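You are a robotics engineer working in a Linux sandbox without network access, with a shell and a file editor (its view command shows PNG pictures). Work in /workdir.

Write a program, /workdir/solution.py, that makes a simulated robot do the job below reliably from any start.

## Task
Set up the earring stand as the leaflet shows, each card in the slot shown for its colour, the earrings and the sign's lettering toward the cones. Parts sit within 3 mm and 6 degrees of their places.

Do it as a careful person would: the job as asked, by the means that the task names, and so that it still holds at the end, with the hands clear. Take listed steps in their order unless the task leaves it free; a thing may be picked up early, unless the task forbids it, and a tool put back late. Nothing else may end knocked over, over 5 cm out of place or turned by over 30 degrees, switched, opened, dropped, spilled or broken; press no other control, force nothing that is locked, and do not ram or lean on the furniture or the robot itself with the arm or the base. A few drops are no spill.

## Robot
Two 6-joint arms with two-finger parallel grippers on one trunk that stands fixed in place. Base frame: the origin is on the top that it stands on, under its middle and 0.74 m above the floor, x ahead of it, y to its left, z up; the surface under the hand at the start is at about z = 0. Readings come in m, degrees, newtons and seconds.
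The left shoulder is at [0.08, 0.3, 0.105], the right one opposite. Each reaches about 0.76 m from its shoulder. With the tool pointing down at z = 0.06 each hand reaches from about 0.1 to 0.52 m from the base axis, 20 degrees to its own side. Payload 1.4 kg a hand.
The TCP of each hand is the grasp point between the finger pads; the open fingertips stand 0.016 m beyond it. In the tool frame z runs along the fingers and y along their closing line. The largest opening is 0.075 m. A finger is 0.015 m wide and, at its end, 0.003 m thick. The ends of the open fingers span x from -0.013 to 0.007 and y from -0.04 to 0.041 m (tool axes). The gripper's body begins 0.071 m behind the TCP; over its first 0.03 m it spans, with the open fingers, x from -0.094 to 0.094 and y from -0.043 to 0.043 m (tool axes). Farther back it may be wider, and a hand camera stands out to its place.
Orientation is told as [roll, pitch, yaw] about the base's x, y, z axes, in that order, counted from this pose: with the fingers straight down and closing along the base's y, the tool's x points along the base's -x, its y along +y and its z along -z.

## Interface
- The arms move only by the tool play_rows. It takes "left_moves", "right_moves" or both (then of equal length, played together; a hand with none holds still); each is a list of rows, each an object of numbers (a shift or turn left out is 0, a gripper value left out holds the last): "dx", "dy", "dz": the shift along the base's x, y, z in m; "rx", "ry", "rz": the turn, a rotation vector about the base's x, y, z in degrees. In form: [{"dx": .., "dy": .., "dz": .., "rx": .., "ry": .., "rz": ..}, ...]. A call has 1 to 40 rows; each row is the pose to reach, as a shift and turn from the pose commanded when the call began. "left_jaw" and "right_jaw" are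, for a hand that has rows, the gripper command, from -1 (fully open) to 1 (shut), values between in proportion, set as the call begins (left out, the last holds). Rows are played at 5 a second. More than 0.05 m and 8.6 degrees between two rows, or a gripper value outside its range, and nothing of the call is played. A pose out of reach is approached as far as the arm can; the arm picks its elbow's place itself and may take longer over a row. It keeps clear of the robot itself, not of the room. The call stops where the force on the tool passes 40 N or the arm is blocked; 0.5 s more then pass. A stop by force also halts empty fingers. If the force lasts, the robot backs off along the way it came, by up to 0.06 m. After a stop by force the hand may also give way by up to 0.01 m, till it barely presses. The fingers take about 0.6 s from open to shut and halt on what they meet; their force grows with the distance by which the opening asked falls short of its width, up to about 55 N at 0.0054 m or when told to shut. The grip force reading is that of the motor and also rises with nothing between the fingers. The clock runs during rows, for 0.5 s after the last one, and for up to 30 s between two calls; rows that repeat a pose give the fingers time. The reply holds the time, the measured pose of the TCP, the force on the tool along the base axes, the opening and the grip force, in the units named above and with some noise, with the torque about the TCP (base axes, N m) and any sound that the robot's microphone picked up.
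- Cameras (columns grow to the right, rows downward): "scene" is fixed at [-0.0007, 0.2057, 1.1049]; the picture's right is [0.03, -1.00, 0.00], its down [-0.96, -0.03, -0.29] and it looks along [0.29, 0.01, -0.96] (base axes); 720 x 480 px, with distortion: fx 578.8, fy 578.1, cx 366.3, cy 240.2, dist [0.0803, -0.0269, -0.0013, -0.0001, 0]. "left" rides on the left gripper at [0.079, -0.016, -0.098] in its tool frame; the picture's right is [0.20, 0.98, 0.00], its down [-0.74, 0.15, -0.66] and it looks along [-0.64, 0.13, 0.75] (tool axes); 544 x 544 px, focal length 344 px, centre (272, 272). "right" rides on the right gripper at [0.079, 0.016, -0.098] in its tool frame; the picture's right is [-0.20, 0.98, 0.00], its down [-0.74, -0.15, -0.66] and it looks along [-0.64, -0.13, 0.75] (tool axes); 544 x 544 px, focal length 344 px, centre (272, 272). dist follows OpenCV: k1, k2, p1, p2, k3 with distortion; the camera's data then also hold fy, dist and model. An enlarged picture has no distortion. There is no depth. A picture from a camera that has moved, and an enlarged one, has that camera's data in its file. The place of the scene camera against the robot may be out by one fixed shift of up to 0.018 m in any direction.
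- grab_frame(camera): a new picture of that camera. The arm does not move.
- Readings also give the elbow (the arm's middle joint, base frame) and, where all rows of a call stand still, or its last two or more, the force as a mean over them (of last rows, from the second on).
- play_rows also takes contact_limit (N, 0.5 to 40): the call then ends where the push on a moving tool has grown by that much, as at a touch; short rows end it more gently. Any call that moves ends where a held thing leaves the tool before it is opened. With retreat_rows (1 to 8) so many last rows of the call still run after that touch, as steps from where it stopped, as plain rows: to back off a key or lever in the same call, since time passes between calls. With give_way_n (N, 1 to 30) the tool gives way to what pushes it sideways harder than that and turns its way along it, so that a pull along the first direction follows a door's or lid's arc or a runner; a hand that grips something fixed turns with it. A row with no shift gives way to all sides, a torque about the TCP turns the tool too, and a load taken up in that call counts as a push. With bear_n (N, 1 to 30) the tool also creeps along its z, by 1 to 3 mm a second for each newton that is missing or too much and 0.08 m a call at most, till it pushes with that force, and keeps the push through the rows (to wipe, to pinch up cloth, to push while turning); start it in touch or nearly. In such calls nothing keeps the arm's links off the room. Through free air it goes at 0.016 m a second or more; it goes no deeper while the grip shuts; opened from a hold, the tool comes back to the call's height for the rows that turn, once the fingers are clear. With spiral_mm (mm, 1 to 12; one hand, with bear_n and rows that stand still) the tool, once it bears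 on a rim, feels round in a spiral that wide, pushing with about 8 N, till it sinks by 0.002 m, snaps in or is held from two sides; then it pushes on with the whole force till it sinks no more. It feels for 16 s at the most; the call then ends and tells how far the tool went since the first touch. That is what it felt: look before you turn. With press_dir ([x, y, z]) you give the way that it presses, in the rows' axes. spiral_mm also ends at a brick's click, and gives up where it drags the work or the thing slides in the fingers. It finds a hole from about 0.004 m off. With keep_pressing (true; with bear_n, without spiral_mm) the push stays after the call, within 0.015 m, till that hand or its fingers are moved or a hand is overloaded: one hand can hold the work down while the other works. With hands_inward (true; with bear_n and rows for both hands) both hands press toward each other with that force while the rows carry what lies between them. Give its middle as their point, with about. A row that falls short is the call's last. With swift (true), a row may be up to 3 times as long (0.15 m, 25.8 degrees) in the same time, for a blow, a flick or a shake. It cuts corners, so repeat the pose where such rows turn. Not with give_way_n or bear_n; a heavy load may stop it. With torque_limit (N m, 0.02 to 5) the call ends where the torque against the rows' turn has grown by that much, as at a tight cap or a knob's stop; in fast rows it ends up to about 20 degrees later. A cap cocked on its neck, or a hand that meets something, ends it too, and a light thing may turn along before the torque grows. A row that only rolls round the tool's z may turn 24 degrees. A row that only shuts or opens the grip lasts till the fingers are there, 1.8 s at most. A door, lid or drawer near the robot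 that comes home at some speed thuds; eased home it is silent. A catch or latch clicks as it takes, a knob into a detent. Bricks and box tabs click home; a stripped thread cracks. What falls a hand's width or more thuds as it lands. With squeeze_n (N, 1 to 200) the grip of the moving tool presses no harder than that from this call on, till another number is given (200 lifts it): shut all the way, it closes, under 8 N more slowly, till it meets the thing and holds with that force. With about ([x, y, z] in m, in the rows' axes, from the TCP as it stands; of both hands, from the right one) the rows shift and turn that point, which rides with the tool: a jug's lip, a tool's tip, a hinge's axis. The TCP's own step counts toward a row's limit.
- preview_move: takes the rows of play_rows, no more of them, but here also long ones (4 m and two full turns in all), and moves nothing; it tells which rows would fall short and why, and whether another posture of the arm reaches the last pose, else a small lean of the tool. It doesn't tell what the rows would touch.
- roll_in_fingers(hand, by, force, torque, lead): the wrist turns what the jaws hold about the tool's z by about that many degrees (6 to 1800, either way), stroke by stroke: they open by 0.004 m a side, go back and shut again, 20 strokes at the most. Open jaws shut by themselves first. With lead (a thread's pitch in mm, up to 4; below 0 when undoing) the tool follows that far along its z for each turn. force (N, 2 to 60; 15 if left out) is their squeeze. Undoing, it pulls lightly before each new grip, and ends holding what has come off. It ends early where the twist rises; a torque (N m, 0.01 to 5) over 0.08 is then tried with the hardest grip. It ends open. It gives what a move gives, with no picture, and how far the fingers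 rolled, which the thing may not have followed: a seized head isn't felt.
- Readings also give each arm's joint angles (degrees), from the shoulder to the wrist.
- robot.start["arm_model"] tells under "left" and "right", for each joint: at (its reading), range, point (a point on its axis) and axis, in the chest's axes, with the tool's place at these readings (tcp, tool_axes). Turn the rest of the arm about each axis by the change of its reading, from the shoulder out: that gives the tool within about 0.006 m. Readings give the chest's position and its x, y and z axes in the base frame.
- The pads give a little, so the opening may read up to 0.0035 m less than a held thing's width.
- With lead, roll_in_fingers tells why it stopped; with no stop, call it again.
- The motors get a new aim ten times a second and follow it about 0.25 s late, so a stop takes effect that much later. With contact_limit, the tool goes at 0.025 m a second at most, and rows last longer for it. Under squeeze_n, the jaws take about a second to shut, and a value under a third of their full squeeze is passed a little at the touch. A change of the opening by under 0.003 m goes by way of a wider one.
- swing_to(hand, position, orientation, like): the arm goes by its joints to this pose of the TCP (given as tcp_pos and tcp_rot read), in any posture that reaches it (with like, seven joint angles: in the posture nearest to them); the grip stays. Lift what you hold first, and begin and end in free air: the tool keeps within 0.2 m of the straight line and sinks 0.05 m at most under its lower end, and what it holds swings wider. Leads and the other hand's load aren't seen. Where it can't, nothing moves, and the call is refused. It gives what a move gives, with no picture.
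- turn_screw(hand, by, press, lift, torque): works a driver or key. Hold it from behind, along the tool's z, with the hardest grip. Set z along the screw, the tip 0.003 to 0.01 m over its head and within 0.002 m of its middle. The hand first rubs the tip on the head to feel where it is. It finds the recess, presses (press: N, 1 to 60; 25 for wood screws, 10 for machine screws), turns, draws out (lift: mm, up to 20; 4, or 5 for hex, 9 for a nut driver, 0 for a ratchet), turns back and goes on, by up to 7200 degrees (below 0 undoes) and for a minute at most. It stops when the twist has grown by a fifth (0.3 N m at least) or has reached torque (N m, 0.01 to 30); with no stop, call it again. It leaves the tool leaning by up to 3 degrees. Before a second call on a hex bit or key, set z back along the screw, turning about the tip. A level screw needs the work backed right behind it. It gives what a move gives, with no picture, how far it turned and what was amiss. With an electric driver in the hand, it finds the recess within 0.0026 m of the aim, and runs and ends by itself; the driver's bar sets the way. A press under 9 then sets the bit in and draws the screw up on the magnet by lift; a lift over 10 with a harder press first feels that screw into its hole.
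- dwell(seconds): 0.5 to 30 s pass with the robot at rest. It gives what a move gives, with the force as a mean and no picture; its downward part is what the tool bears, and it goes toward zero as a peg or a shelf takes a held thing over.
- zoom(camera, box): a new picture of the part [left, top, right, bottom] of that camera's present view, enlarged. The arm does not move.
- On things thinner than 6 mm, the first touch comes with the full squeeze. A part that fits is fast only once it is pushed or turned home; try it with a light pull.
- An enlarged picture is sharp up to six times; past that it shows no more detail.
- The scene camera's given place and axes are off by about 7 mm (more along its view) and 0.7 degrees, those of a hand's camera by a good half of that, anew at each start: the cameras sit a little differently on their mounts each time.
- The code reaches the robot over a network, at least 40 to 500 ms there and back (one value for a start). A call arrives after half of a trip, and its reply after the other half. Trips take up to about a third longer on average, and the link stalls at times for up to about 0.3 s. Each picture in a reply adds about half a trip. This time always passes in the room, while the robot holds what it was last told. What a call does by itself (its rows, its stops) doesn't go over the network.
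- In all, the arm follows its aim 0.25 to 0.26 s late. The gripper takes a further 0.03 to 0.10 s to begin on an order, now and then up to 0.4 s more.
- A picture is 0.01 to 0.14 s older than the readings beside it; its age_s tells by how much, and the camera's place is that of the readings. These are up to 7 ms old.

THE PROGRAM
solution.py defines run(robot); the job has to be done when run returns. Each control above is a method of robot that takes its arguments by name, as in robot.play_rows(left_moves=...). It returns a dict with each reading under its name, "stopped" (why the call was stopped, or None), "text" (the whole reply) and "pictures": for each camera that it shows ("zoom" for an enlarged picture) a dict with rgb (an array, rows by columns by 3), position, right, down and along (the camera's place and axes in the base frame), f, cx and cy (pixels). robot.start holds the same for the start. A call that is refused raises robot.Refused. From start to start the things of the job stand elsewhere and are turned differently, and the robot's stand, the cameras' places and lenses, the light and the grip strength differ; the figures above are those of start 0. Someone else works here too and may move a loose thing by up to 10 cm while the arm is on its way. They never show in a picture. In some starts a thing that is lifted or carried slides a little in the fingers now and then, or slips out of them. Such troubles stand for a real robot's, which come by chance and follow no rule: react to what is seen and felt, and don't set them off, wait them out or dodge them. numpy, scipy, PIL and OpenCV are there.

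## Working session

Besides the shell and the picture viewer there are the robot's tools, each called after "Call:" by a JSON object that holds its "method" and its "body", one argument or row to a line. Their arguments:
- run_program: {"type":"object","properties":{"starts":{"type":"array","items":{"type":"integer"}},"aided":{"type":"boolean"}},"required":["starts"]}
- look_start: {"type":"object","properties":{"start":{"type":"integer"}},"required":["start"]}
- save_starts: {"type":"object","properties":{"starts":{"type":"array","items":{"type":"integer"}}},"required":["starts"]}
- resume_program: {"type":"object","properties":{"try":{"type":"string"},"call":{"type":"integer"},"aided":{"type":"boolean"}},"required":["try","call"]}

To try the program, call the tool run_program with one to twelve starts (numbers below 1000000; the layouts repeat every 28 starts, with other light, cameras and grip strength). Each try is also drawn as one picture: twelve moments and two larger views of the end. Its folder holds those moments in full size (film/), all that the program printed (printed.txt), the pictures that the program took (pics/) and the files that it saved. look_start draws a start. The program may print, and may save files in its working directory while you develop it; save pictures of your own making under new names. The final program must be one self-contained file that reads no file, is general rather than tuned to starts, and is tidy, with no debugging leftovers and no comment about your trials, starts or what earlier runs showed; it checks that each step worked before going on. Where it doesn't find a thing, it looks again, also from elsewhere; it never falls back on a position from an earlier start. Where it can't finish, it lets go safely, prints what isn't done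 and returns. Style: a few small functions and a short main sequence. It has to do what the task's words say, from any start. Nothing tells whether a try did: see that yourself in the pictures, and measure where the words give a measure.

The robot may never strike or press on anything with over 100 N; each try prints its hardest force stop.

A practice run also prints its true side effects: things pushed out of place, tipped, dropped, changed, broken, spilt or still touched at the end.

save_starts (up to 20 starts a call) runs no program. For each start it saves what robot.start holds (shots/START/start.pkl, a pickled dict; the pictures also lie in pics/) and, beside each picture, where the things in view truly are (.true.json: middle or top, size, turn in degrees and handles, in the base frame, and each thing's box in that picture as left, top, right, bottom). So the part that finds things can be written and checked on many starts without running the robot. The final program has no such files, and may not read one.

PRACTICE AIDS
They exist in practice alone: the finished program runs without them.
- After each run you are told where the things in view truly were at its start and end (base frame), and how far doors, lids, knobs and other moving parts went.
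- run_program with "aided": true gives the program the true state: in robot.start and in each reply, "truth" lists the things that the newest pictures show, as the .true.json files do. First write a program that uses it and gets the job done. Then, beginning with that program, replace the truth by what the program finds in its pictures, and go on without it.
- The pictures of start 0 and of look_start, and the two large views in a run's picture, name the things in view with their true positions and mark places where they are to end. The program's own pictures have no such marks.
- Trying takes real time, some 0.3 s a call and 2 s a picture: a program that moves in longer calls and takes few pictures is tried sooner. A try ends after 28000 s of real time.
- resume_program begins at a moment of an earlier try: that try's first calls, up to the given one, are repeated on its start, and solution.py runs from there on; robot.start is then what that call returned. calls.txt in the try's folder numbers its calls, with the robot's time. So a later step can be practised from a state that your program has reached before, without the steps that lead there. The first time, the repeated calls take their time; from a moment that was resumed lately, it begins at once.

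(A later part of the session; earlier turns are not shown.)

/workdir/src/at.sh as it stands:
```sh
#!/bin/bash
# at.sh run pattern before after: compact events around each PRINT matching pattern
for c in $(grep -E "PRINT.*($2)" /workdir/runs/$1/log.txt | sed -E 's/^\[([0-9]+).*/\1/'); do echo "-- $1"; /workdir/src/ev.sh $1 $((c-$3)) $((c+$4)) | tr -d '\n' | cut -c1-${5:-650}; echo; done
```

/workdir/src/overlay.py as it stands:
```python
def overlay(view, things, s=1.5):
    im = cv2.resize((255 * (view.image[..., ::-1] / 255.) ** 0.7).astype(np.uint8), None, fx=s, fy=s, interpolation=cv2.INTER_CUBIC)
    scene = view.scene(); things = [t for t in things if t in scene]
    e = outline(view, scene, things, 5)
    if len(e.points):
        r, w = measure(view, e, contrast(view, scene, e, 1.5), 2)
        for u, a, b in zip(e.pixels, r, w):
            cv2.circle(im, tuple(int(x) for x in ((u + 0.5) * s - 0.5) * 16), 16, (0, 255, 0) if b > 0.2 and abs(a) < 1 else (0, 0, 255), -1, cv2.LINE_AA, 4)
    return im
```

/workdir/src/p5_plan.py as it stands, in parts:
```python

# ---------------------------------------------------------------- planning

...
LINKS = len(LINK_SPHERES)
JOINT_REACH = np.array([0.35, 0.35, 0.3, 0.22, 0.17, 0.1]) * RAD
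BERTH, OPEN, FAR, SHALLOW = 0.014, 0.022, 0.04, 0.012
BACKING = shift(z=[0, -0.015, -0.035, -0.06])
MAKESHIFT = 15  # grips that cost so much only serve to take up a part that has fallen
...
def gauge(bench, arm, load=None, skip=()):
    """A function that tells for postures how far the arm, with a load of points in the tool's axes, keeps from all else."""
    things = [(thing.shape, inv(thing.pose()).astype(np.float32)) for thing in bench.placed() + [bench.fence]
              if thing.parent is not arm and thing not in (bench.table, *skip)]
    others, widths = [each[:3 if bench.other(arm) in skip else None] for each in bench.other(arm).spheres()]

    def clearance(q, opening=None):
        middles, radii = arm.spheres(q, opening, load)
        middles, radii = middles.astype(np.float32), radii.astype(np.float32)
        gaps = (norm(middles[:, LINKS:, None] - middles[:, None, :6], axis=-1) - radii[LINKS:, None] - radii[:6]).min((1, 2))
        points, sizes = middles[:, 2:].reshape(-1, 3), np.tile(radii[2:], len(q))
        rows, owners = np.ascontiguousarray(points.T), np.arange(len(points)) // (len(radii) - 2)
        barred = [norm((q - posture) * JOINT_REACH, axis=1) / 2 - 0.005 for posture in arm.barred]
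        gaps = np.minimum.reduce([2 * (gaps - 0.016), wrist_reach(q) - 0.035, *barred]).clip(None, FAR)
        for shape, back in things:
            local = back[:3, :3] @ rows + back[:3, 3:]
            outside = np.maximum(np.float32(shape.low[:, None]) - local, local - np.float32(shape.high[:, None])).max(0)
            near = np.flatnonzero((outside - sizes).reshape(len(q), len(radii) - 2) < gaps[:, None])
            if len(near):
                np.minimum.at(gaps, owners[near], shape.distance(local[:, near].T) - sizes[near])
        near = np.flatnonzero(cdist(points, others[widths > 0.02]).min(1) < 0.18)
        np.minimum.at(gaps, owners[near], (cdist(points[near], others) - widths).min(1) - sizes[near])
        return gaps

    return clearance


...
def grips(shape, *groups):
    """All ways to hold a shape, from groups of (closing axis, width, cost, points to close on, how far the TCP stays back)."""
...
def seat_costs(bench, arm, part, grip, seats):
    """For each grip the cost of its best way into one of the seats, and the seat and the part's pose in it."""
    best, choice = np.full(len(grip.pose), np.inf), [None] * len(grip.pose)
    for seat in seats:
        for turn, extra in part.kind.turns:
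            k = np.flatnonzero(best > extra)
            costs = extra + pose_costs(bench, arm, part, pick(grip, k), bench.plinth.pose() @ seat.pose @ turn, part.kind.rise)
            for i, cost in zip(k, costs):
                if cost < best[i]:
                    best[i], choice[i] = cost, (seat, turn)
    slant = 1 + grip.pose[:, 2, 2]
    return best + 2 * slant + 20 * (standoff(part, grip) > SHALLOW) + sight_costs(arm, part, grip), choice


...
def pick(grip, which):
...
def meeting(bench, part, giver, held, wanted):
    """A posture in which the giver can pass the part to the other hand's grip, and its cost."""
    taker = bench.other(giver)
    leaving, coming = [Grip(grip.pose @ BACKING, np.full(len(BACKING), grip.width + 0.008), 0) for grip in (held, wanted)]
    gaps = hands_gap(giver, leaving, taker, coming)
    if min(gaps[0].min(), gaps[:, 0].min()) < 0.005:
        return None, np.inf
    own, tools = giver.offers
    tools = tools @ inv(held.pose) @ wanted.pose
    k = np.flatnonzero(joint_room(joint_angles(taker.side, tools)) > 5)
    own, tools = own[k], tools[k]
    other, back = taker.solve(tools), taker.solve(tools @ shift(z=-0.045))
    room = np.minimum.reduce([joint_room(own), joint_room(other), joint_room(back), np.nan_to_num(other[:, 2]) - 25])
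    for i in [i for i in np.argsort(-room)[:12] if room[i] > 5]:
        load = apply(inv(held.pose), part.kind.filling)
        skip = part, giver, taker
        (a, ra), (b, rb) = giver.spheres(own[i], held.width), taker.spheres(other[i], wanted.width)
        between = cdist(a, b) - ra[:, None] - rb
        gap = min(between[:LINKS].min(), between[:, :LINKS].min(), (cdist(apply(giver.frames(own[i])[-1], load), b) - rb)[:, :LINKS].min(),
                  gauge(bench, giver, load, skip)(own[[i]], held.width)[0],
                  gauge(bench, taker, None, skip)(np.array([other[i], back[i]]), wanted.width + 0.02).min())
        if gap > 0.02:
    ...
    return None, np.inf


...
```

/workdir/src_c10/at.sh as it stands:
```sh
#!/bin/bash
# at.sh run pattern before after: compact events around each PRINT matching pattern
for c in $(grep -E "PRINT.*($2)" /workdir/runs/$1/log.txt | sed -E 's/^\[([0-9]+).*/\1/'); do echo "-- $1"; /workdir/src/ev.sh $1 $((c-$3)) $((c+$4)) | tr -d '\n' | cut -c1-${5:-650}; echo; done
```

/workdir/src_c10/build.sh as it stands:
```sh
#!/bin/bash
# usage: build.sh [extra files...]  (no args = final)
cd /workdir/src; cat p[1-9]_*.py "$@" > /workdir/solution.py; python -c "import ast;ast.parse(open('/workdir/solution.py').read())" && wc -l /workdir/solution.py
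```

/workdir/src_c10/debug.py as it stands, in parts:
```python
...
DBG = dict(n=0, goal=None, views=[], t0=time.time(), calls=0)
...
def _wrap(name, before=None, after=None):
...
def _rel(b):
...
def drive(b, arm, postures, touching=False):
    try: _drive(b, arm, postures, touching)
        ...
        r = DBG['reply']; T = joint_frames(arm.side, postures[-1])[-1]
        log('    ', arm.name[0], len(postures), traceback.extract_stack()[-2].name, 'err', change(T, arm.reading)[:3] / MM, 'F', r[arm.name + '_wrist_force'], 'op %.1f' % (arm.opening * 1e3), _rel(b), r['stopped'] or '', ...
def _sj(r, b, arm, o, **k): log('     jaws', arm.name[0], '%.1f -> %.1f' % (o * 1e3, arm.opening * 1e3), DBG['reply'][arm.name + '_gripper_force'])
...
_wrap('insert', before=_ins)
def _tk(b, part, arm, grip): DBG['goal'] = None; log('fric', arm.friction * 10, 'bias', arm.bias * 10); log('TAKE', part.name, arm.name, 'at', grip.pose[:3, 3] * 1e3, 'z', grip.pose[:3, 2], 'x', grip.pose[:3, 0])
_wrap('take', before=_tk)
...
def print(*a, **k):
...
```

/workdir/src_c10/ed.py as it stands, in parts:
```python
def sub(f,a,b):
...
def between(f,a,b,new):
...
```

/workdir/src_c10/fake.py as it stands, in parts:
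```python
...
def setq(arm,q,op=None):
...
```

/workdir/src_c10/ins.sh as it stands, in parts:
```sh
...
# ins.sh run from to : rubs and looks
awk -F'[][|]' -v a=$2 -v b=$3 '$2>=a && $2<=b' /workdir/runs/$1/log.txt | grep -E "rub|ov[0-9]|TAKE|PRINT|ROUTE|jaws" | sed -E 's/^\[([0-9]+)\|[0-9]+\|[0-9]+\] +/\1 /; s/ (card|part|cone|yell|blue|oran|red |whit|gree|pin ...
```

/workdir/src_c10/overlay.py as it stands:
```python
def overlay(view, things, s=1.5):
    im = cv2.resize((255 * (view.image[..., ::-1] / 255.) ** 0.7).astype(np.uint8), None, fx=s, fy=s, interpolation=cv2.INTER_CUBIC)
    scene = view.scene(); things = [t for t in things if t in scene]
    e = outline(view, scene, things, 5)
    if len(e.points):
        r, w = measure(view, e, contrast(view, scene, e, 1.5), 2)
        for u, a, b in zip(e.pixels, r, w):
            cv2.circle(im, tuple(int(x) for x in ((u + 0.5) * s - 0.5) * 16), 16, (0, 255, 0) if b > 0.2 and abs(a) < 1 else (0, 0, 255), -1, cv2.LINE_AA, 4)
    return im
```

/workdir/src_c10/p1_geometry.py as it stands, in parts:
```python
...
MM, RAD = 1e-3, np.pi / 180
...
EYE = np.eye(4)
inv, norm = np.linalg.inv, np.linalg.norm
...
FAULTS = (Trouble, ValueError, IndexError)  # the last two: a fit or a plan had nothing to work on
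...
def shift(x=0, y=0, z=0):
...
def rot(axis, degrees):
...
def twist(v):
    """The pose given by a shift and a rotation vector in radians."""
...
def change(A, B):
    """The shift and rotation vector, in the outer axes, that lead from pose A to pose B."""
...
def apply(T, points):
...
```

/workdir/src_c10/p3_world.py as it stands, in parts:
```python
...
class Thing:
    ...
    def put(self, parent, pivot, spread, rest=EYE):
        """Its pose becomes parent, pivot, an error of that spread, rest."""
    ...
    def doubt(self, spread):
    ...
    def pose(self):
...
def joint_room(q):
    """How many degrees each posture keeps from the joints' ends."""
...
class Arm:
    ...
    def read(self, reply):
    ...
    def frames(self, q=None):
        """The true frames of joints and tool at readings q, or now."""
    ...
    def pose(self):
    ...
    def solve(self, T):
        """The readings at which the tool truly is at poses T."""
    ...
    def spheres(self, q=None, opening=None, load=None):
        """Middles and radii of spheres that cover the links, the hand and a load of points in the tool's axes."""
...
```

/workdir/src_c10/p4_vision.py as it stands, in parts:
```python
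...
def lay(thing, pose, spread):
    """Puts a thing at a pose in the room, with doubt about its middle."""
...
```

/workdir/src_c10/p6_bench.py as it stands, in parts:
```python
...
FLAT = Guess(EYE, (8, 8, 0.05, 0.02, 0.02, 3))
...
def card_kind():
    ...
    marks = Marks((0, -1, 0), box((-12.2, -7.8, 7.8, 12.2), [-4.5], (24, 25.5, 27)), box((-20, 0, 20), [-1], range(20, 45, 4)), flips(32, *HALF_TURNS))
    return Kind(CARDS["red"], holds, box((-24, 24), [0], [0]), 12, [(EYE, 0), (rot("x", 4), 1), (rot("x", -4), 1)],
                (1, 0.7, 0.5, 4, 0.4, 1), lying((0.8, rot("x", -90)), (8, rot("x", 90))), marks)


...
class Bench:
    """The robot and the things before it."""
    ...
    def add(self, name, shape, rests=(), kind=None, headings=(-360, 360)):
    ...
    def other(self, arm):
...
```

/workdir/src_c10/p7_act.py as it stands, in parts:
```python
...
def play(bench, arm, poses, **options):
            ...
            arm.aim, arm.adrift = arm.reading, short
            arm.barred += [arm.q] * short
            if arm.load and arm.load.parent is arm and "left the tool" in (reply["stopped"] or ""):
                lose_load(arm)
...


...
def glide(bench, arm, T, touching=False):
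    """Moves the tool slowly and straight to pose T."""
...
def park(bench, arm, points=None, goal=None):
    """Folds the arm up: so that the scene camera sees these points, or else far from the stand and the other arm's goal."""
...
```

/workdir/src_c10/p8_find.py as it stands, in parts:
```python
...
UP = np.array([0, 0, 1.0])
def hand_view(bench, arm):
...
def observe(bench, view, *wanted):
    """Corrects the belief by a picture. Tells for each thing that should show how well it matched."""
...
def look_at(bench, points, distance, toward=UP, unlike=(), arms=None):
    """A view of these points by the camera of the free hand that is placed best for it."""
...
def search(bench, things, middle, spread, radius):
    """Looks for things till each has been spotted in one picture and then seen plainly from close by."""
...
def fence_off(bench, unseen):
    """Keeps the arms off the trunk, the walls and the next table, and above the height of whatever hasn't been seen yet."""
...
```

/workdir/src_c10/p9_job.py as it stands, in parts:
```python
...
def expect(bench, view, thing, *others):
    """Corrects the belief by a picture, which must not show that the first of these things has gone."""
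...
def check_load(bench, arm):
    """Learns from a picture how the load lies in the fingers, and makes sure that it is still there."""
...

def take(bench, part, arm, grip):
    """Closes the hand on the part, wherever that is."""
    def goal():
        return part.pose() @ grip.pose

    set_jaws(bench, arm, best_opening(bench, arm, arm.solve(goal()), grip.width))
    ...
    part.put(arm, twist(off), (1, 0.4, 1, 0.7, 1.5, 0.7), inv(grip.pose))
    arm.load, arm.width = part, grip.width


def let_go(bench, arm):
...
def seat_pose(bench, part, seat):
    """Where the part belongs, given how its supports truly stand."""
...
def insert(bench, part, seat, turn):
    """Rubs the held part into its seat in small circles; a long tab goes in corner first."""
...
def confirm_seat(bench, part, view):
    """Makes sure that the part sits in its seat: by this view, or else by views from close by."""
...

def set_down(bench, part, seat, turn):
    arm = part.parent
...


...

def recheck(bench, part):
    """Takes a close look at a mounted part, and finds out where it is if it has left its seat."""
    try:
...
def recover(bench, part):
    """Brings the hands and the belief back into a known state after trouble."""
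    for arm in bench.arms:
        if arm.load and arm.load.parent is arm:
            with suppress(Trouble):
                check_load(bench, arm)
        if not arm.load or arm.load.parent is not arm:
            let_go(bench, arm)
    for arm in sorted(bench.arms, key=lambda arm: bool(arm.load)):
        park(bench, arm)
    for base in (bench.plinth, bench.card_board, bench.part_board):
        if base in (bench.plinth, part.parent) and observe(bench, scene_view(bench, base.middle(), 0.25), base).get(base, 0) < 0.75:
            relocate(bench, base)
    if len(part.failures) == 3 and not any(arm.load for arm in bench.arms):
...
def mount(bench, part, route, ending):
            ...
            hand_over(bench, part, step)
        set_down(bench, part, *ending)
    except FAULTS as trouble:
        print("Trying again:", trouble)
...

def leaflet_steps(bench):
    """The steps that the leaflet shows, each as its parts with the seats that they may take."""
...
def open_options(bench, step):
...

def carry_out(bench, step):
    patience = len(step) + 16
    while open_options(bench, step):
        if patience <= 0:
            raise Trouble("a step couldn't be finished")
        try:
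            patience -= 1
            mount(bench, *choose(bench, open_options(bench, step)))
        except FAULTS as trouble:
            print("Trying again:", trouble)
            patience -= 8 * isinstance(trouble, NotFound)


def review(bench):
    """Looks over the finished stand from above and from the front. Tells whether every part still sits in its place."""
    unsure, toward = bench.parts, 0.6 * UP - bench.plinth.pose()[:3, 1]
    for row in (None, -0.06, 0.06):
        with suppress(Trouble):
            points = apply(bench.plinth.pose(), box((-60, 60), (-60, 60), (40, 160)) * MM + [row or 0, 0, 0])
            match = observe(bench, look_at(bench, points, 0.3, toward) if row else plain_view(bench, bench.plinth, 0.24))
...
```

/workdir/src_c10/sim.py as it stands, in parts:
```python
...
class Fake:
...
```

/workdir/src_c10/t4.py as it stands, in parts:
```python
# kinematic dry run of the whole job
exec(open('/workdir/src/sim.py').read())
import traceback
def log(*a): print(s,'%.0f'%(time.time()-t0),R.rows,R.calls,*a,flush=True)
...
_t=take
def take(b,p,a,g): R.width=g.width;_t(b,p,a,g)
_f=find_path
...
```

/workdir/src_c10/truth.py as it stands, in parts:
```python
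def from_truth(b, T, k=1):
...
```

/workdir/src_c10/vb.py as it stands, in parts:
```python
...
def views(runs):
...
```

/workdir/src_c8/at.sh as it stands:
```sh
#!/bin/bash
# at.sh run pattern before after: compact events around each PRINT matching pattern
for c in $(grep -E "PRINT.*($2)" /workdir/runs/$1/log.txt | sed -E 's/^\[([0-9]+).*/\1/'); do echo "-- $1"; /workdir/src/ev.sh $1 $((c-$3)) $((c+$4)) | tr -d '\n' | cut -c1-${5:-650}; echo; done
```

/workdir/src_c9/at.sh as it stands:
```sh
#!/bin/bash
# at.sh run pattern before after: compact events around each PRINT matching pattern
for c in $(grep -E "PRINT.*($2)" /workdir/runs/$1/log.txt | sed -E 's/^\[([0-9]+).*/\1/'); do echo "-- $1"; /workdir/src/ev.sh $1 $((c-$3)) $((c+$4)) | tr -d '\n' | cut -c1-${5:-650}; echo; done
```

```bash
cd /workdir/src; export OMP_NUM_THREADS=1; cat fake.py | cut -c1-200 | head -30; cat > tl.py <<'E'
exec(open('/workdir/src/sim.py').read())
for _n in ("side","rail","card","sign","cone"): globals()[_n+"_kind"]=(lambda k:lambda:k)(globals()[_n+"_kind"]())
K=card_kind();T=K.turns
for s in map(int,sys.argv[1:]):
    R=Fake(s);b=Bench(R);from_truth(b,R.start['truth']);fence_off(b,0);out=[]
    for a in b.arms: setq(a,[0,-70,150,20,0,0],0)
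    for st in leaflet_steps(b)[:5]:
        while open_options(b,st):
            p,se=open_options(b,st)[0];p.put(b.plinth,se[0].pose,np.zeros(6));p.seat=se[0]
        for p,se in st:
            if p.kind is K:
                g=pick(K.grips,K.grips.cost<MAKESHIFT);r=[]
                for K.turns in (T[:1],T):
                    c=np.concatenate([seat_costs(b,a,p,g,se)[0]+g.cost for a in b.arms]);r.append((c.min(),np.isfinite(c).sum()))
                out.append('%.0f/%.0f(%d)'%(r[0][0],r[1][0],r[0][1]))
    print(s,*out,flush=True)
E
(python tl.py $(seq 0 2 27) > /tmp/l1.txt 2>&1 &); python tl.py $(seq 1 2 27); sleep 5; cat /tmp/l1.txt
```

```text
import glob,pickle,time,sys,json
for f in sorted(glob.glob('/workdir/src/p[1-9]_*.py')): exec(compile(open(f).read(),f,'exec'))
sys.path.insert(0,'/workdir/dev');from mont import mont
np.set_printoptions(precision=2,suppress=True,linewidth=170)
exec(open('/workdir/src/truth.py').read())
class R0:
    def __init__(s,n): s.start=pickle.load(open(f'/workdir/shots/{n}/start.pkl','rb'))
def truth_of(s):
    T=[]
    for k in (s,s+28):
        try: t=json.load(open(f'/workdir/shots/{k}/pics/000_scene.true.json'))['things']
        except: continue
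        if len(t)>len(T):T=t
    return T
def setq(arm,q,op=None):
    arm.q=np.array(q,float);arm.torques=weight_torques(arm.side,arm.q);arm.memo=(None,None);arm.reading=joint_frames(arm.side,arm.q)[-1]
    if op is not None: arm.opening=op
1 4/3(4) 1/1(7) 1/1(7) 2/2(8) 1/1(19) 1/1(7) 1/1(7) 1/1(17)
3 2/2(2) 1/1(5) 1/1(3) 2/2(7) 1/1(21) 1/1(4) 1/1(4) 1/1(6)
5 inf/5(0) 1/1(6) 1/1(3) 2/2(7) 1/1(14) 1/1(6) 1/1(6) 1/1(8)
7 2/2(5) 1/1(3) 1/1(5) 2/2(4) 1/1(13) 1/1(9) 1/1(10) 1/1(13)
9 3/3(5) 1/1(7) 1/1(6) 2/2(8) 1/1(19) 1/1(7) 1/1(7) 1/1(17)
11 2/2(7) 2/2(1) 1/1(7) 4/4(1) 1/1(8) 1/1(4) 1/1(4) 1/1(16)
13 inf/6(0) inf/6(0) 4/4(3) 2/2(13) 2/1(12) 2/2(6) 1/1(6) 1/1(18)
15 4/4(1) 1/1(8) 1/1(3) 2/2(7) 1/1(27) 1/1(8) 1/1(6) 1/1(9)
17 2/2(7) 1/1(1) 1/1(5) 4/3(1) 1/1(8) 1/1(4) 1/1(4) 1/1(4)
19 inf/6(0) inf/6(0) 4/4(3) 2/2(13) 2/1(12) 2/2(6) 1/1(6) 1/1(18)
21 inf/11(0) 1/1(4) 3/2(4) 2/2(10) 2/2(14) 1/1(9) 1/1(8) 1/1(13)
23 2/2(5) 2/2(1) 1/1(5) 1/1(2) 1/1(6) 1/1(4) 1/1(4) 1/1(8)
25 2/2(4) inf/3(0) 1/1(7) 2/2(7) 1/1(6) 1/1(3) 1/1(6) 1/1(24)
27 inf/6(0) inf/6(0) 4/3(4) 2/2(12) 2/1(12) 2/2(6) 1/1(7) 1/1(18)
0 inf/5(0) inf/7(0) 4/4(1) 3/2(13) 1/1(11) 2/2(6) 1/1(6) 1/1(18)
2 inf/6(0) 1/1(5) 1/1(3) 2/2(7) 1/1(18) 1/1(4) 1/1(4) 2/2(6)
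4 2/2(5) 4/3(1) 1/1(7) 4/3(4) 1/1(6) 1/1(4) 1/1(4) 1/1(25)
6 2/2(8) 1/1(3) 1/1(8) inf/7(0) 1/1(11) 1/1(7) 1/1(9) 1/1(13)
8 2/2(7) 1/1(1) 1/1(5) 2/2(6) 1/1(6) 1/1(4) 1/1(4) 1/1(5)
10 4/3(8) 1/1(9) 1/1(2) 2/2(4) 1/1(32) 1/1(6) 2/2(6) 2/2(6)
12 inf/5(0) 3/2(5) 1/1(8) 2/2(7) 1/1(15) 1/1(7) 1/1(7) 1/1(18)
14 4/3(4) 1/1(6) 1/1(6) 2/2(7) 1/1(20) 1/1(7) 1/1(6) 1/1(16)
16 3/3(1) 1/1(5) 2/2(1) 2/2(7) 1/1(12) 1/1(4) 1/1(4) 1/1(6)
18 inf/6(0) 4/4(2) 2/2(6) 2/2(8) 1/1(14) 1/1(8) 1/1(7) 1/1(18)
20 2/2(7) 1/1(1) 1/1(5) 2/2(1) 1/1(6) 1/1(4) 1/1(4) 1/1(3)
22 2/2(8) 1/1(5) 1/1(6) 2/2(11) 1/1(17) 1/1(7) 1/1(7) 1/1(17)
24 inf/5(0) inf/7(0) 4/4(2) 3/2(13) 2/2(11) 2/2(6) 1/1(6) 1/1(18)
26 4/3(1) 1/1(5) 1/1(3) 2/2(7) 1/1(12) 1/1(4) 1/1(4) 1/1(6)
```

```bash
cd /workdir/src; export OMP_NUM_THREADS=1; python - <<'E'
exec(open('ed.py').read())
sub('p6_bench.py','[(EYE, 0), (rot("x", 4), 1), (rot("x", -4), 1)]','[(EYE, 0), (rot("x", 4), 2.5), (rot("x", -4), 2.5)]')
sub('p9_job.py','''def take(bench, part, arm, grip):
    """Closes the hand on the part, wherever that is."""
    def goal():
        return part.pose() @ grip.pose
''','''def take(bench, part, arm, grip, turn=EYE):
    """Closes the hand on the part, wherever that is; in a seat, the fingers bring it to this turn."""
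    def goal():
        return (seat_pose(bench, part, part.seat) @ turn if part.seat else part.pose()) @ grip.pose
''')
sub('p9_job.py','''    arm.load, arm.width = part, grip.width
''','''    arm.load, arm.width, part.seat = part, grip.width, None
''')
between('p9_job.py','def set_down','# -------','''def prop_up(bench, card, seat):
    """Sets a held card upright against the front wall of its slot, where the weight of its earrings can't tilt it."""
    arm, place = card.parent, seat_pose(bench, card, seat)
    hold, off = inv(card.pose()) @ arm.pose(), change(EYE, inv(place) @ card.pose())
    tools = place @ twist(np.array([off * [1, 0, 1, lean, 1, 0] for lean in (0, 0.3, 0.6, 1)])) @ hold
    q = arm.solve(tools)
    tool = tools[np.argmax([*(joint_room(q) > 0.5)[:-1] & (gauge(bench, arm)(np.nan_to_num(q[:-1])) > 0.001), True])]
    for ahead in np.arange(0.7, 3, 0.5) * MM:
        glide(bench, arm, shift(*MM * UP - ahead * place[:3, 1]) @ tool, touching=True)
        if (inv(place) @ card.pose())[1, 3] < -0.0006:
            break


def release(bench, part, seat):
    """Leaves the held part in the seat that it has reached."""
    arm = part.parent
    if part in bench.cards.values():
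        prop_up(bench, part, seat)
    part.put(bench.plinth, seat.pose, part.kind.play)
    bench.plinth.trusted = False
    if seat.spare:
        lay(part, part.pose(), FLAT.spread)
        let_go(bench, arm)
        return expect(bench, hand_view(bench, arm), part)
    part.seat = seat
    let_go(bench, arm)
    confirm_seat(bench, part, hand_view(bench, arm))


def leans(card):
    return abs(card.pose()[2, 1]) > 4.7 * RAD


def leaning_cards(bench, step):
    """Those cards of a step that lean in their slots, as seen aslant from both sides."""
    cards = [part for part, _ in step if part in bench.cards.values()]
    for card in cards:
        card.doubt((0.3, 0.3, 0, 3, 0, 0.3))
    for side in (-0.7, 0.7)[:len(cards)]:
        with suppress(Trouble):
            points = np.vstack([apply(card.pose(), card.shape.corners[:8]) for card in cards])
            observe(bench, look_at(bench, points, 0.24, bench.plinth.pose()[:3, :3] @ [side, -0.8, 0.5]), *cards)
    return list(filter(leans, cards))


''')
sub('p9_job.py','''        set_down(bench, part, *ending)
''','''        insert(bench, part, *ending)
        release(bench, part, ending[0])
''')
sub('p9_job.py','''def leaflet_steps(bench):''','''def straighten(bench, card):
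    """Grips a card that leans in its slot, and sets it upright."""
    seat, grips = card.seat, pick(card.kind.grips, (card.kind.grips.cost < MAKESHIFT) & (card.kind.grips.width < 0.002))
    cost, (_, turn), k, arm = min(((*way, k, arm) for arm in bench.arms for k, way in enumerate(zip(*seat_costs(bench, arm, card, grips, [seat])))),
                                  key=lambda way: way[0])
    try:
        park(bench, bench.other(arm), goal=arm.solve(seat_pose(bench, card, seat) @ turn @ grips.pose[k]))
        take(bench, card, arm, pick(grips, k), turn)
        release(bench, card, seat)
    except FAULTS as trouble:
        print("Trying again:", trouble)
        recover(bench, card)


def leaflet_steps(bench):''')
sub('p9_job.py','''def carry_out(bench, step):
    patience''','''def mount_all(bench, step):
    patience''')
sub('p9_job.py','''def review(bench):''','''def carry_out(bench, step):
    mount_all(bench, step)
    for _ in range(3):
        cards = leaning_cards(bench, step)
        for card in cards:
            with suppress(*FAULTS):
                straighten(bench, card)
            mount_all(bench, step)
        if not cards:
            break


def review(bench):''')
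sub('p9_job.py','''    unsure, toward = bench.parts, 0.6 * UP - bench.plinth.pose()[:3, 1]
''','''    unsure, toward = bench.parts, 0.6 * UP - bench.plinth.pose()[:3, 1]
    for card in bench.cards.values():
        card.doubt((0.3, 0.3, 0, 2, 0, 0.3))
''')
sub('p9_job.py','''        recheck(bench, part)
    return all(part.seat for part in bench.parts)''','''        recheck(bench, part)
    return all(part.seat for part in bench.parts) and not any(map(leans, bench.cards.values()))''')
sub('p5_plan.py','''np.inf), [None] * len(grip.pose)''','''np.inf), [(seats[0], EYE)] * len(grip.pose)''')
sub('debug.py','def _tk(b, part, arm, grip):','def _tk(b, part, arm, grip, *a):')
open('debug.py','a').write('''def _ln(b): return ' '.join('%s %.1f' % (n[:3], np.degrees(c.pose()[2, 1])) for n, c in b.cards.items() if c.seat)
_wrap('leaning_cards', after=lambda r, b, s: s[0][0].name.endswith('card') and log('LEAN', _ln(b)))
_wrap('review', after=lambda r, b: log('LEAN review', _ln(b)))
_wrap('straighten', before=lambda b, c: log('PRINT STRAIGHTEN', c.name))
_wrap('prop_up', before=lambda b, c, s: DBG.update(goal=(c, s, EYE)), after=lambda r, b, c, s: log('PROP', c.name, _rel(b)))
''')
sub('t4.py','def take(b,p,a,g): R.width=g.width;_t(b,p,a,g)','''def take(b,p,a,g,*r): R.width=g.width;_t(b,p,a,g,*r)
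def leans(c,seen=set()):
    if (s,c.name) not in seen and c.name[0] in 'yg': seen.add((s,c.name));return True''')
E
(timeout 550 python t4.py 13 > /tmp/t17.txt 2>&1 &) ; for r in 170 162 153; do grep -B1 "PRINT.*stopped: out of reach" ../runs/024_start$r/log.txt | grep -v "PRINT\|^--" | sed -E 's/err.*op/op/; s/hand out of reach, approached as far as the arm can//' | cut -c1-260; done;  grep -h "RECOVER" ../runs/024_start{170,162,168,172,174,178}/log.txt | sed -E "s/, [0-9]+\)//g; s/[(',]//g" | cut -c1-150
```

```text
[408|1170|105]      l 18 follow op 27.3 rel [-0.8 -0.1 -0.5 -0.5 -0.  -0.6]  left : row 7 (row 7: the arm would meet the other arm; short by 0.011 m and 2.0 degrees)
[410|1172|105]      l 8 follow op 53.5   left : row 5 (row 5: the arm would meet the other arm; short by 0.002 m and 4.0 degrees)
[411|1174|105]      l 17 follow op 53.5   left : row 1 (row 1: the arm would meet the other arm; short by 0.003 m and 0.0 degrees)
[413|1176|105]      l 8 follow op 74.6   left : row 3 (row 3: the arm would meet the other arm; short by 0.004 m and 1.0 degrees)
[414|1177|106]      l 17 follow op 74.6   left : row 2 (row 2: the arm would meet the other arm; short by 0.004 m and 1.0 degrees)
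[416|1179|106]      l 7 follow op 74.6   left : row 3 (row 3: the arm would meet the other arm; short by 0.003 m and 2.0 degrees)
[121|342|30]      r 8 follow op 39.5   right : row 5 (row 5: the arm would meet the other arm; short by 0.01 m and 0.0 degrees)
[126|411|51]      l 25 follow op 75.2   left : row 25 (row 25: the arm would meet the other arm; short by 0.003 m and 1.0 degrees)
[239|706|80] RECOVER yellow card [mount pick_up g take travel find_path]
[408|1170|105] RECOVER red card [park travel follow drive drive play]
[411|1174|105] RECOVER white card [park travel follow drive drive play]
[414|1177|106] RECOVER green card [park travel follow drive drive play]
[121|342|30] RECOVER rail [take travel follow drive drive play]
[111|321|29] RECOVER side [set_down g insert rub drive drive]
[156|451|41] RECOVER rail [mount set_down confirm_seat]
[359|953|66] RECOVER white card [mount hand_over g take travel find_path]
[366|976|68] RECOVER white card [hand_over travel follow drive drive play]
[289|706|63] RECOVER black card [mount set_down g insert travel find_path]
[295|896|52] RECOVER white card [insert travel follow drive drive play]
[367|1100|62] RECOVER pink card [mount set_down g insert]
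[374|1133|65] RECOVER pink card [mount set_down g insert travel]
[382|1169|66] RECOVER pink card [mount hand_over g take expect]
[465|1370|80] RECOVER sign [mount set_down g insert travel]
```

```bash
cd /workdir/src; grep -E "^\[(40[3-9]|41[0-9]|42[0-3])\|" ../runs/024_start170/log.txt | grep -v "fric\|RECOVER" | sed -E 's/err.*op/op/; s/hand out of reach, approached as far as the arm can//; s/rel \[.*\]//; s/\|[0-9]+\|[0-9]+//; s/ +/ /g' | cut -c1-110; python - <<'E'
import pickle,numpy as np,re
from scipy.spatial.distance import cdist
for r,c in ((170,408),(162,121),(153,126)):
    L=open(f'/workdir/runs/024_start{r}/log.txt').read();n=int(re.search(r' ov(\d+)',L[L.index(f'[{c}|'):].split('out of reach',1)[1])[1])
    d=[d for d in pickle.load(open(f'/workdir/runs/024_start{r}/views.pkl','rb')) if d['n']==n][0]
    (a,ra),(b,rb)=d['spheres'];G=cdist(a,b)-ra[:,None]-rb;i,j=np.unravel_index(G.argmin(),G.shape);print(r,n,G.min().round(3),i,j,a[i].round(2),b[j].round(2),len(a))
E
```

```text
[403] r 5 rub op 0.7 
[404] ov135 right plin89 card53 side90 side93 rail92 rail59 sign100 *yell89 blue100 oran91 blac100 
[405] jaws r 6.5 -> 7.4 0.1
[406] r 22 follow op 7.4 
[407] ov136 right plin87 part92 side85 side88 rail58 rail78 sign99 blue94 oran75 blac79 *yell79 
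[407] ROUTE red card ['right'] 4.7
[408] l 18 follow op 27.3 left : row 7 (row 7: the arm would meet the other arm; short by 0.011 m and 2.0 degr
[408] PRINT Trying again: the left arm was stopped: out of reach
[409] jaws l 53.3 -> 53.5 0.2
[410] l 8 follow op 53.5 left : row 5 (row 5: the arm would meet the other arm; short by 0.002 m and 4.0 degre
[410] PRINT Trying again: the left arm was stopped: out of reach
[410] ROUTE white card ['right'] 4.7
[411] l 17 follow op 53.5 left : row 1 (row 1: the arm would meet the other arm; short by 0.003 m and 0.0 degr
[411] PRINT Trying again: the left arm was stopped: out of reach
[412] jaws l 75.0 -> 74.6 0.0
[413] l 8 follow op 74.6 left : row 3 (row 3: the arm would meet the other arm; short by 0.004 m and 1.0 degre
[413] PRINT Trying again: the left arm was stopped: out of reach
[413] ROUTE green card ['right'] 4.7
[414] l 17 follow op 74.6 left : row 2 (row 2: the arm would meet the other arm; short by 0.004 m and 1.0 degr
[414] PRINT Trying again: the left arm was stopped: out of reach
[415] jaws l 75.0 -> 74.6 0.0
[416] l 7 follow op 74.6 left : row 3 (row 3: the arm would meet the other arm; short by 0.003 m and 2.0 degre
[416] PRINT Trying again: the left arm was stopped: out of reach
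[416] ROUTE pink card ['left'] 3.6
[417] r 30 follow op 7.4 
[417] TAKE pink card left at [ 0. 0. 62.] z [ 0.7 0. -0.7] x [-0.7 0. -0.7]
[418] jaws l 27.5 -> 27.5 0.2
[419] l 31 follow op 27.5 
[420] ov137 left card90 cone88 red 77 whit63 gree100 *pink50 
[421] l 10 follow op 27.5 
[422] l 1 glide op 27.5 
[423] jaws l 0.0 -> 0.7 59.1
170 137 0.236 89 114 [ 0.28 -0.02  0.2 ] [ 0.21 -0.27  0.23] 127
162 46 0.403 5 5 [-0.03  0.3   0.35] [ 0.07 -0.21  0.34] 127
153 54 0.034 51 5 [ 0.23 -0.13  0.27] [ 0.23 -0.23  0.32] 127
```

```bash
cd /workdir/src; python - <<'E'
import pickle,numpy as np,re
from scipy.spatial.distance import cdist
np.set_printoptions(precision=2,suppress=True,linewidth=150)
for r,n in ((170,136),(153,54),(162,45)):
    d=[d for d in pickle.load(open(f'/workdir/runs/024_start{r}/views.pkl','rb')) if d['n']==n][0]
    (a,ra),(b,rb)=d['spheres'];G=cdist(a,b)-ra[:,None]-rb
    grp=[(0,2),(2,5),(5,6),(6,10),(10,13),(13,99),(99,115),(115,123),(123,127)];nm='base upper elbow fore wrist fing body cam motor'.split()
    print(r,sorted((int(G[i0:i1,j0:j1].min()*1e3),nm[i],nm[j]) for i,(i0,i1) in enumerate(grp) for j,(j0,j1) in enumerate(grp))[:6])
E
./at.sh 024_start172 "sit in" 14 25 900; ./at.sh 024_start178 "didn't go in" 50 25 1200; cat /tmp/t17.txt | cut -c1-300
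```

```text
170 [(47, 'cam', 'fing'), (47, 'fore', 'wrist'), (52, 'cam', 'body'), (76, 'wrist', 'wrist'), (77, 'upper', 'body'), (82, 'cam', 'motor')]
153 [(34, 'fing', 'elbow'), (40, 'wrist', 'fore'), (48, 'body', 'elbow'), (52, 'fing', 'fore'), (55, 'wrist', 'elbow'), (64, 'body', 'fore')]
162 [(19, 'base', 'fing'), (24, 'upper', 'body'), (24, 'upper', 'fing'), (34, 'base', 'body'), (50, 'cam', 'wrist'), (51, 'upper', 'wrist')]
-- 024_start172
59s 60l:rail55 61l:rail72 62l:rail98 63l:rail34 64l:rail93 156 ! the rail doesn't sit in its place | 65s:plin99 66l:rail91 67l:rail81 insp rail True [350.2 143.1 113.9] yaw -166 up 0.96 ROUTE rail [left] 2.9 164 TAKE rail left at [60. 0. 21.] z [-0.3 0. -1. ] x [ 1. -0. -0.3] | 68l:rail75 shut21.7 69l:rail94 INSERT rail 70l:rail91 71s 72l:rail87 73s

-- 024_start178
113r:gree97 114r:gree92 ROUTE pink card [right] 2.9 322 TAKE pink card right at [ 0. 0. 62.] z [ 0.3 0. -1. ] x [-1. 0. -0.3] | 115r:pink80 shut0.4 116r:pink92 INSERT pink card 117r:pink93 118s 119r:pink73 120s 121r:pink68 122s 123r:pink66 124s 125r:pink66 126s 367 ! the pink card didn't go in | 127r:pink73 128s:plin99 ROUTE pink card [right] 8.7 INSERT pink card 129r:pink83 130s 374 ! the goal is out of reach | 131r:pink82 132s:plin99 ROUTE pink card [right left right left] 23.0 379 TAKE pink card left at [22. 0. 9.] z [-1. 0. -0.] x [-0. 0. 1.] | 133l:pink40 382 ! the pink card isn't where it was | 134r:pink93 135s:plin99 ROUTE pink card [right] 15.6 INSERT pink card 136r:pink82 137s 138r:pink67
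```

```bash
cd /workdir/src; grep -E "^\[(33[0-9]|34[0-9]|36[5-9]|37[0-4]|38[5-9]|39[0-9])\|" ../runs/024_start178/log.txt | grep -E "rub|ov" | sed -E 's/err \[[^]]*\]//; s/\|[0-9]+\|[0-9]+//; s/(plin|card|part|side|sign|cone|yell|blue|oran|blac|red |whit|gree)[0-9]+//g; s/ +/ /g' | cut -c1-120; python vw.py 024_start178 3 1 o117 o119 o123
```

```text
[331] ov117 right rail85 rail95 *pink93 rel [ 10.4 -29.4 39.2 -2.7 -3.3 1.9]
[332] ov118 scene rail75 rail97 rel [ 10.4 -29.4 39.2 -2.7 -3.3 1.9]
[334] ov119 right rail57 rail96 *pink73 rel [-7.4 2.4 15.8 1.1 5.8 0.5]
[335] ov120 scene rail66 rail98 pink87 rel [-7.2 2.4 14.9 1.2 6.3 0.6]
[338] r 10 rub F [0.6, 0.3, 2.3] op 0.4 rel [-0.1 -0.1 5. 0.1 -0.1 0. ] 
[339] r 5 rub F [-0.4, 1.3, 4.1] op 0.4 rel [ 0.2 0.2 4.6 0.3 -0.4 0.1] 
[342] r 24 rub F [-0.6, -0.4, 1.4] op 0.4 rel [ 1.3 0.8 4.6 0.5 -0.7 0.1] 
[344] ov121 right rail87 rail96 *pink68 rel [ 0.3 0.9 8.9 0.1 -0.2 0.3]
[345] ov122 scene rail65 rail96 rel [ 0.3 0.9 8.9 0.1 -0.2 0.3]
[348] r 10 rub F [0.7, 0.0, 2.4] op 0.4 rel [ 1.1 0.6 5.5 0.3 -0.7 -0.1] 
[366] r 24 rub F [-3.1, -1.7, 0.5] op 0.4 rel [ 0.8 1.2 5.4 0.5 -0.4 0.1] 
[369] ov127 right rail89 rail92 *pink73 
[371] ov128 scene * rail86 rail88 
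[373] ov129 right rail69 rail91 *pink83 rel [ 5.9 -16.3 45.6 0.6 -10.3 0.2]
[374] ov130 scene rail69 rail93 pink100 rel [ 5.6 -16.3 45.9 0.5 -10.4 0.2]
[387] ov135 scene * rail85 rail88 
[389] ov136 right rail53 rail97 *pink82 rel [ -0.4 -11.3 43.3 0.9 -2.2 2.1]
[390] ov137 scene rail75 rail92 pink100 rel [ -0. -11.2 41.3 1. -1. 2.2]
[392] ov138 right rail79 rail98 *pink67 rel [ 0.5 1.1 18.1 0.4 -0.4 0.2]
[393] ov139 scene rail64 rail92 pink11 rel [ 0.5 1.1 18.1 0.4 -0.4 0.2]
[395] r 10 rub F [3.3, 2.1, 0.4] op 0.4 rel [ 0.1 0.2 2.1 -0.1 0. -0.1] 
[396] r 5 rub F [-1.6, -2.9, 0.3] op 0.4 rel [ 0.3 -0.4 0. 0. -0.2 -0.1] 
[397] ov140 right rail93 rail94 *pink69 rel [ 0.4 -0.1 0.4 0.1 -0.3 -0.1]
```

View /workdir/v/a.png

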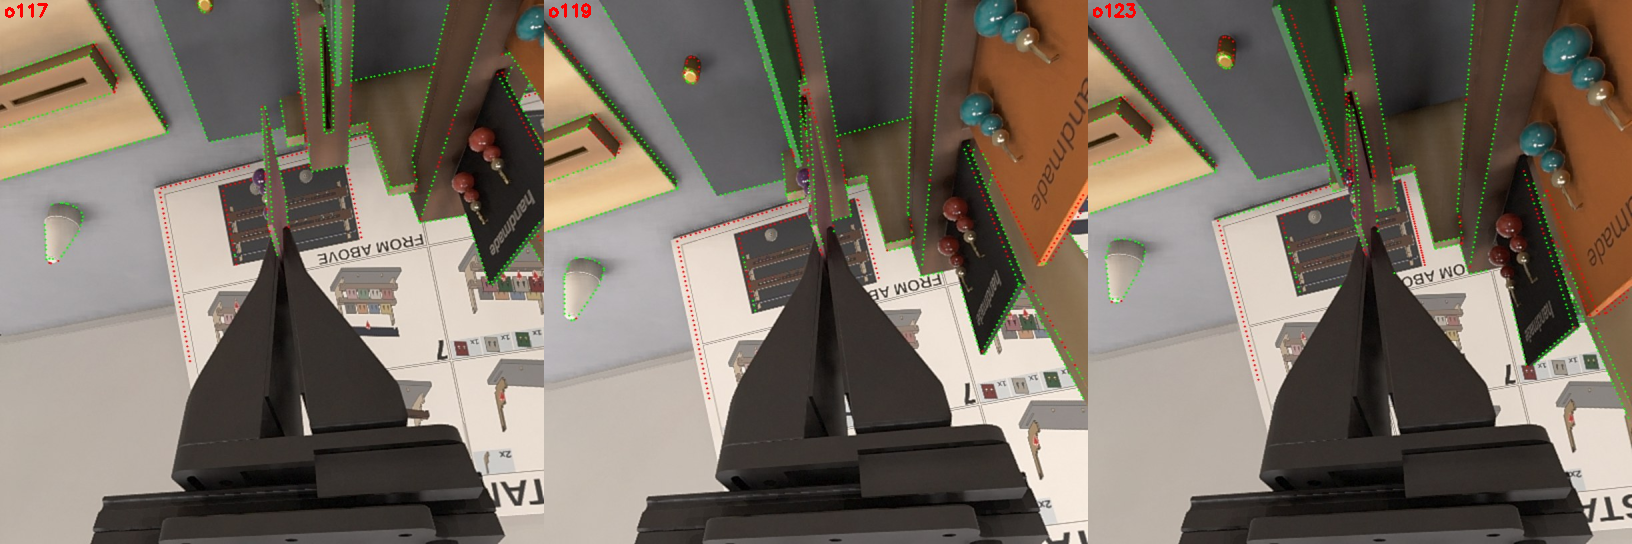

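```bash
cd /workdir/src; export OMP_NUM_THREADS=1; cat /tmp/t17.txt | cut -c1-300; python - <<'E'
exec(open('ed.py').read())
sub('p5_plan.py','''for each in bench.other(arm).spheres()]
''','''for each in bench.other(arm).spheres()]
    widths[:LINKS] += ELBOWROOM
''')
sub('p5_plan.py','''BERTH, OPEN, FAR, SHALLOW = 0.014, 0.022, 0.04, 0.012''','''BERTH, OPEN, FAR, SHALLOW, ELBOWROOM = 0.014, 0.022, 0.04, 0.012, 0.02''')
sub('p5_plan.py','''        gap = min(between[:LINKS].min(), between[:, :LINKS].min(), (cdist(apply(giver.frames(own[i])[-1], load), b) - rb)[:, :LINKS].min(),
                  gauge(bench, giver, load, skip)(own[[i]], held.width)[0],
''','''        links = min(between[:LINKS].min(), between[:, :LINKS].min(), (cdist(apply(giver.frames(own[i])[-1], load), b) - rb)[:, :LINKS].min())
        gap = min(links - ELBOWROOM / 2, gauge(bench, giver, load, skip)(own[[i]], held.width)[0],
''')
sub('p9_job.py','''    for arm in bench.arms:
        if arm.load and arm.load.parent is arm:
            with suppress(Trouble):
                check_load(bench, arm)
        if not arm.load or arm.load.parent is not arm:
            let_go(bench, arm)
    for arm in sorted(bench.arms, key=lambda arm: bool(arm.load)):
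        park(bench, arm)
''','''    for arm in bench.arms:
        with suppress(Trouble):
            if arm.load and arm.load.parent is arm:
                check_load(bench, arm)
        with suppress(Trouble):
            if not arm.load or arm.load.parent is not arm:
                let_go(bench, arm)
    for arm in 2 * sorted(bench.arms, key=lambda arm: bool(arm.load)):
        with suppress(Trouble):
            park(bench, arm)
''')
sub('p7_act.py','''            arm.barred += [arm.q] * short
''','''            arm.barred += [arm.q] * (short and "other arm" not in reply["text"])
''')
sub('debug.py',''''left joints', 'right joints'))])''',''''left joints', 'right joints'))], *[a.q for a in b.arms if 'out of reach' in r['text']])''')
E
sleep 100; cat /tmp/t17.txt | cut -c1-300; timeout 450 python t4.py 22 | cut -c1-300;  cat /tmp/t17.txt | cut -c1-300
```

```text
The stand is set up.
13 32 2424 261 sid:inf sid:l1 sid:l1 rai:lr31 rai:l2 rai:lrl35 yel:rl17 blu:r3 ora:l6 bla:r7 bla:r7 red:l5 whi:l3 gre:r5 pin:r1 sig:lr9 con:l3 con:l3
The stand is set up.
13 32 2424 261 sid:inf sid:l1 sid:l1 rai:lr31 rai:l2 rai:lrl35 yel:rl17 blu:r3 ora:l6 bla:r7 bla:r7 red:l5 whi:l3 gre:r5 pin:r1 sig:lr9 con:l3 con:l3
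22 11 355 44   FAIL path ['mount', 'pick_up', 'park'] right None  |  [-75. -25.  85.  70.   0.   0.]
22 11 355 44   slow 7 right None [12.6 40. ] park
The stand is set up.
22 30 2185 256 sid:inf sid:l8 sid:lr12 rai:l2 rai:l4 yel:r2 blu:r0 ora:r2 bla:r2 red:r1 whi:r1 gre:r1 pin:r1 sig:l2 con:r3 con:r3
The stand is set up.
13 32 2424 261 sid:inf sid:l1 sid:l1 rai:lr31 rai:l2 rai:lrl35 yel:rl17 blu:r3 ora:l6 bla:r7 bla:r7 red:l5 whi:l3 gre:r5 pin:r1 sig:lr9 con:l3 con:l3
```

```bash
cd /workdir/src; ./build.sh overlay.py debug.py
```

```text
2434 /workdir/solution.py
```

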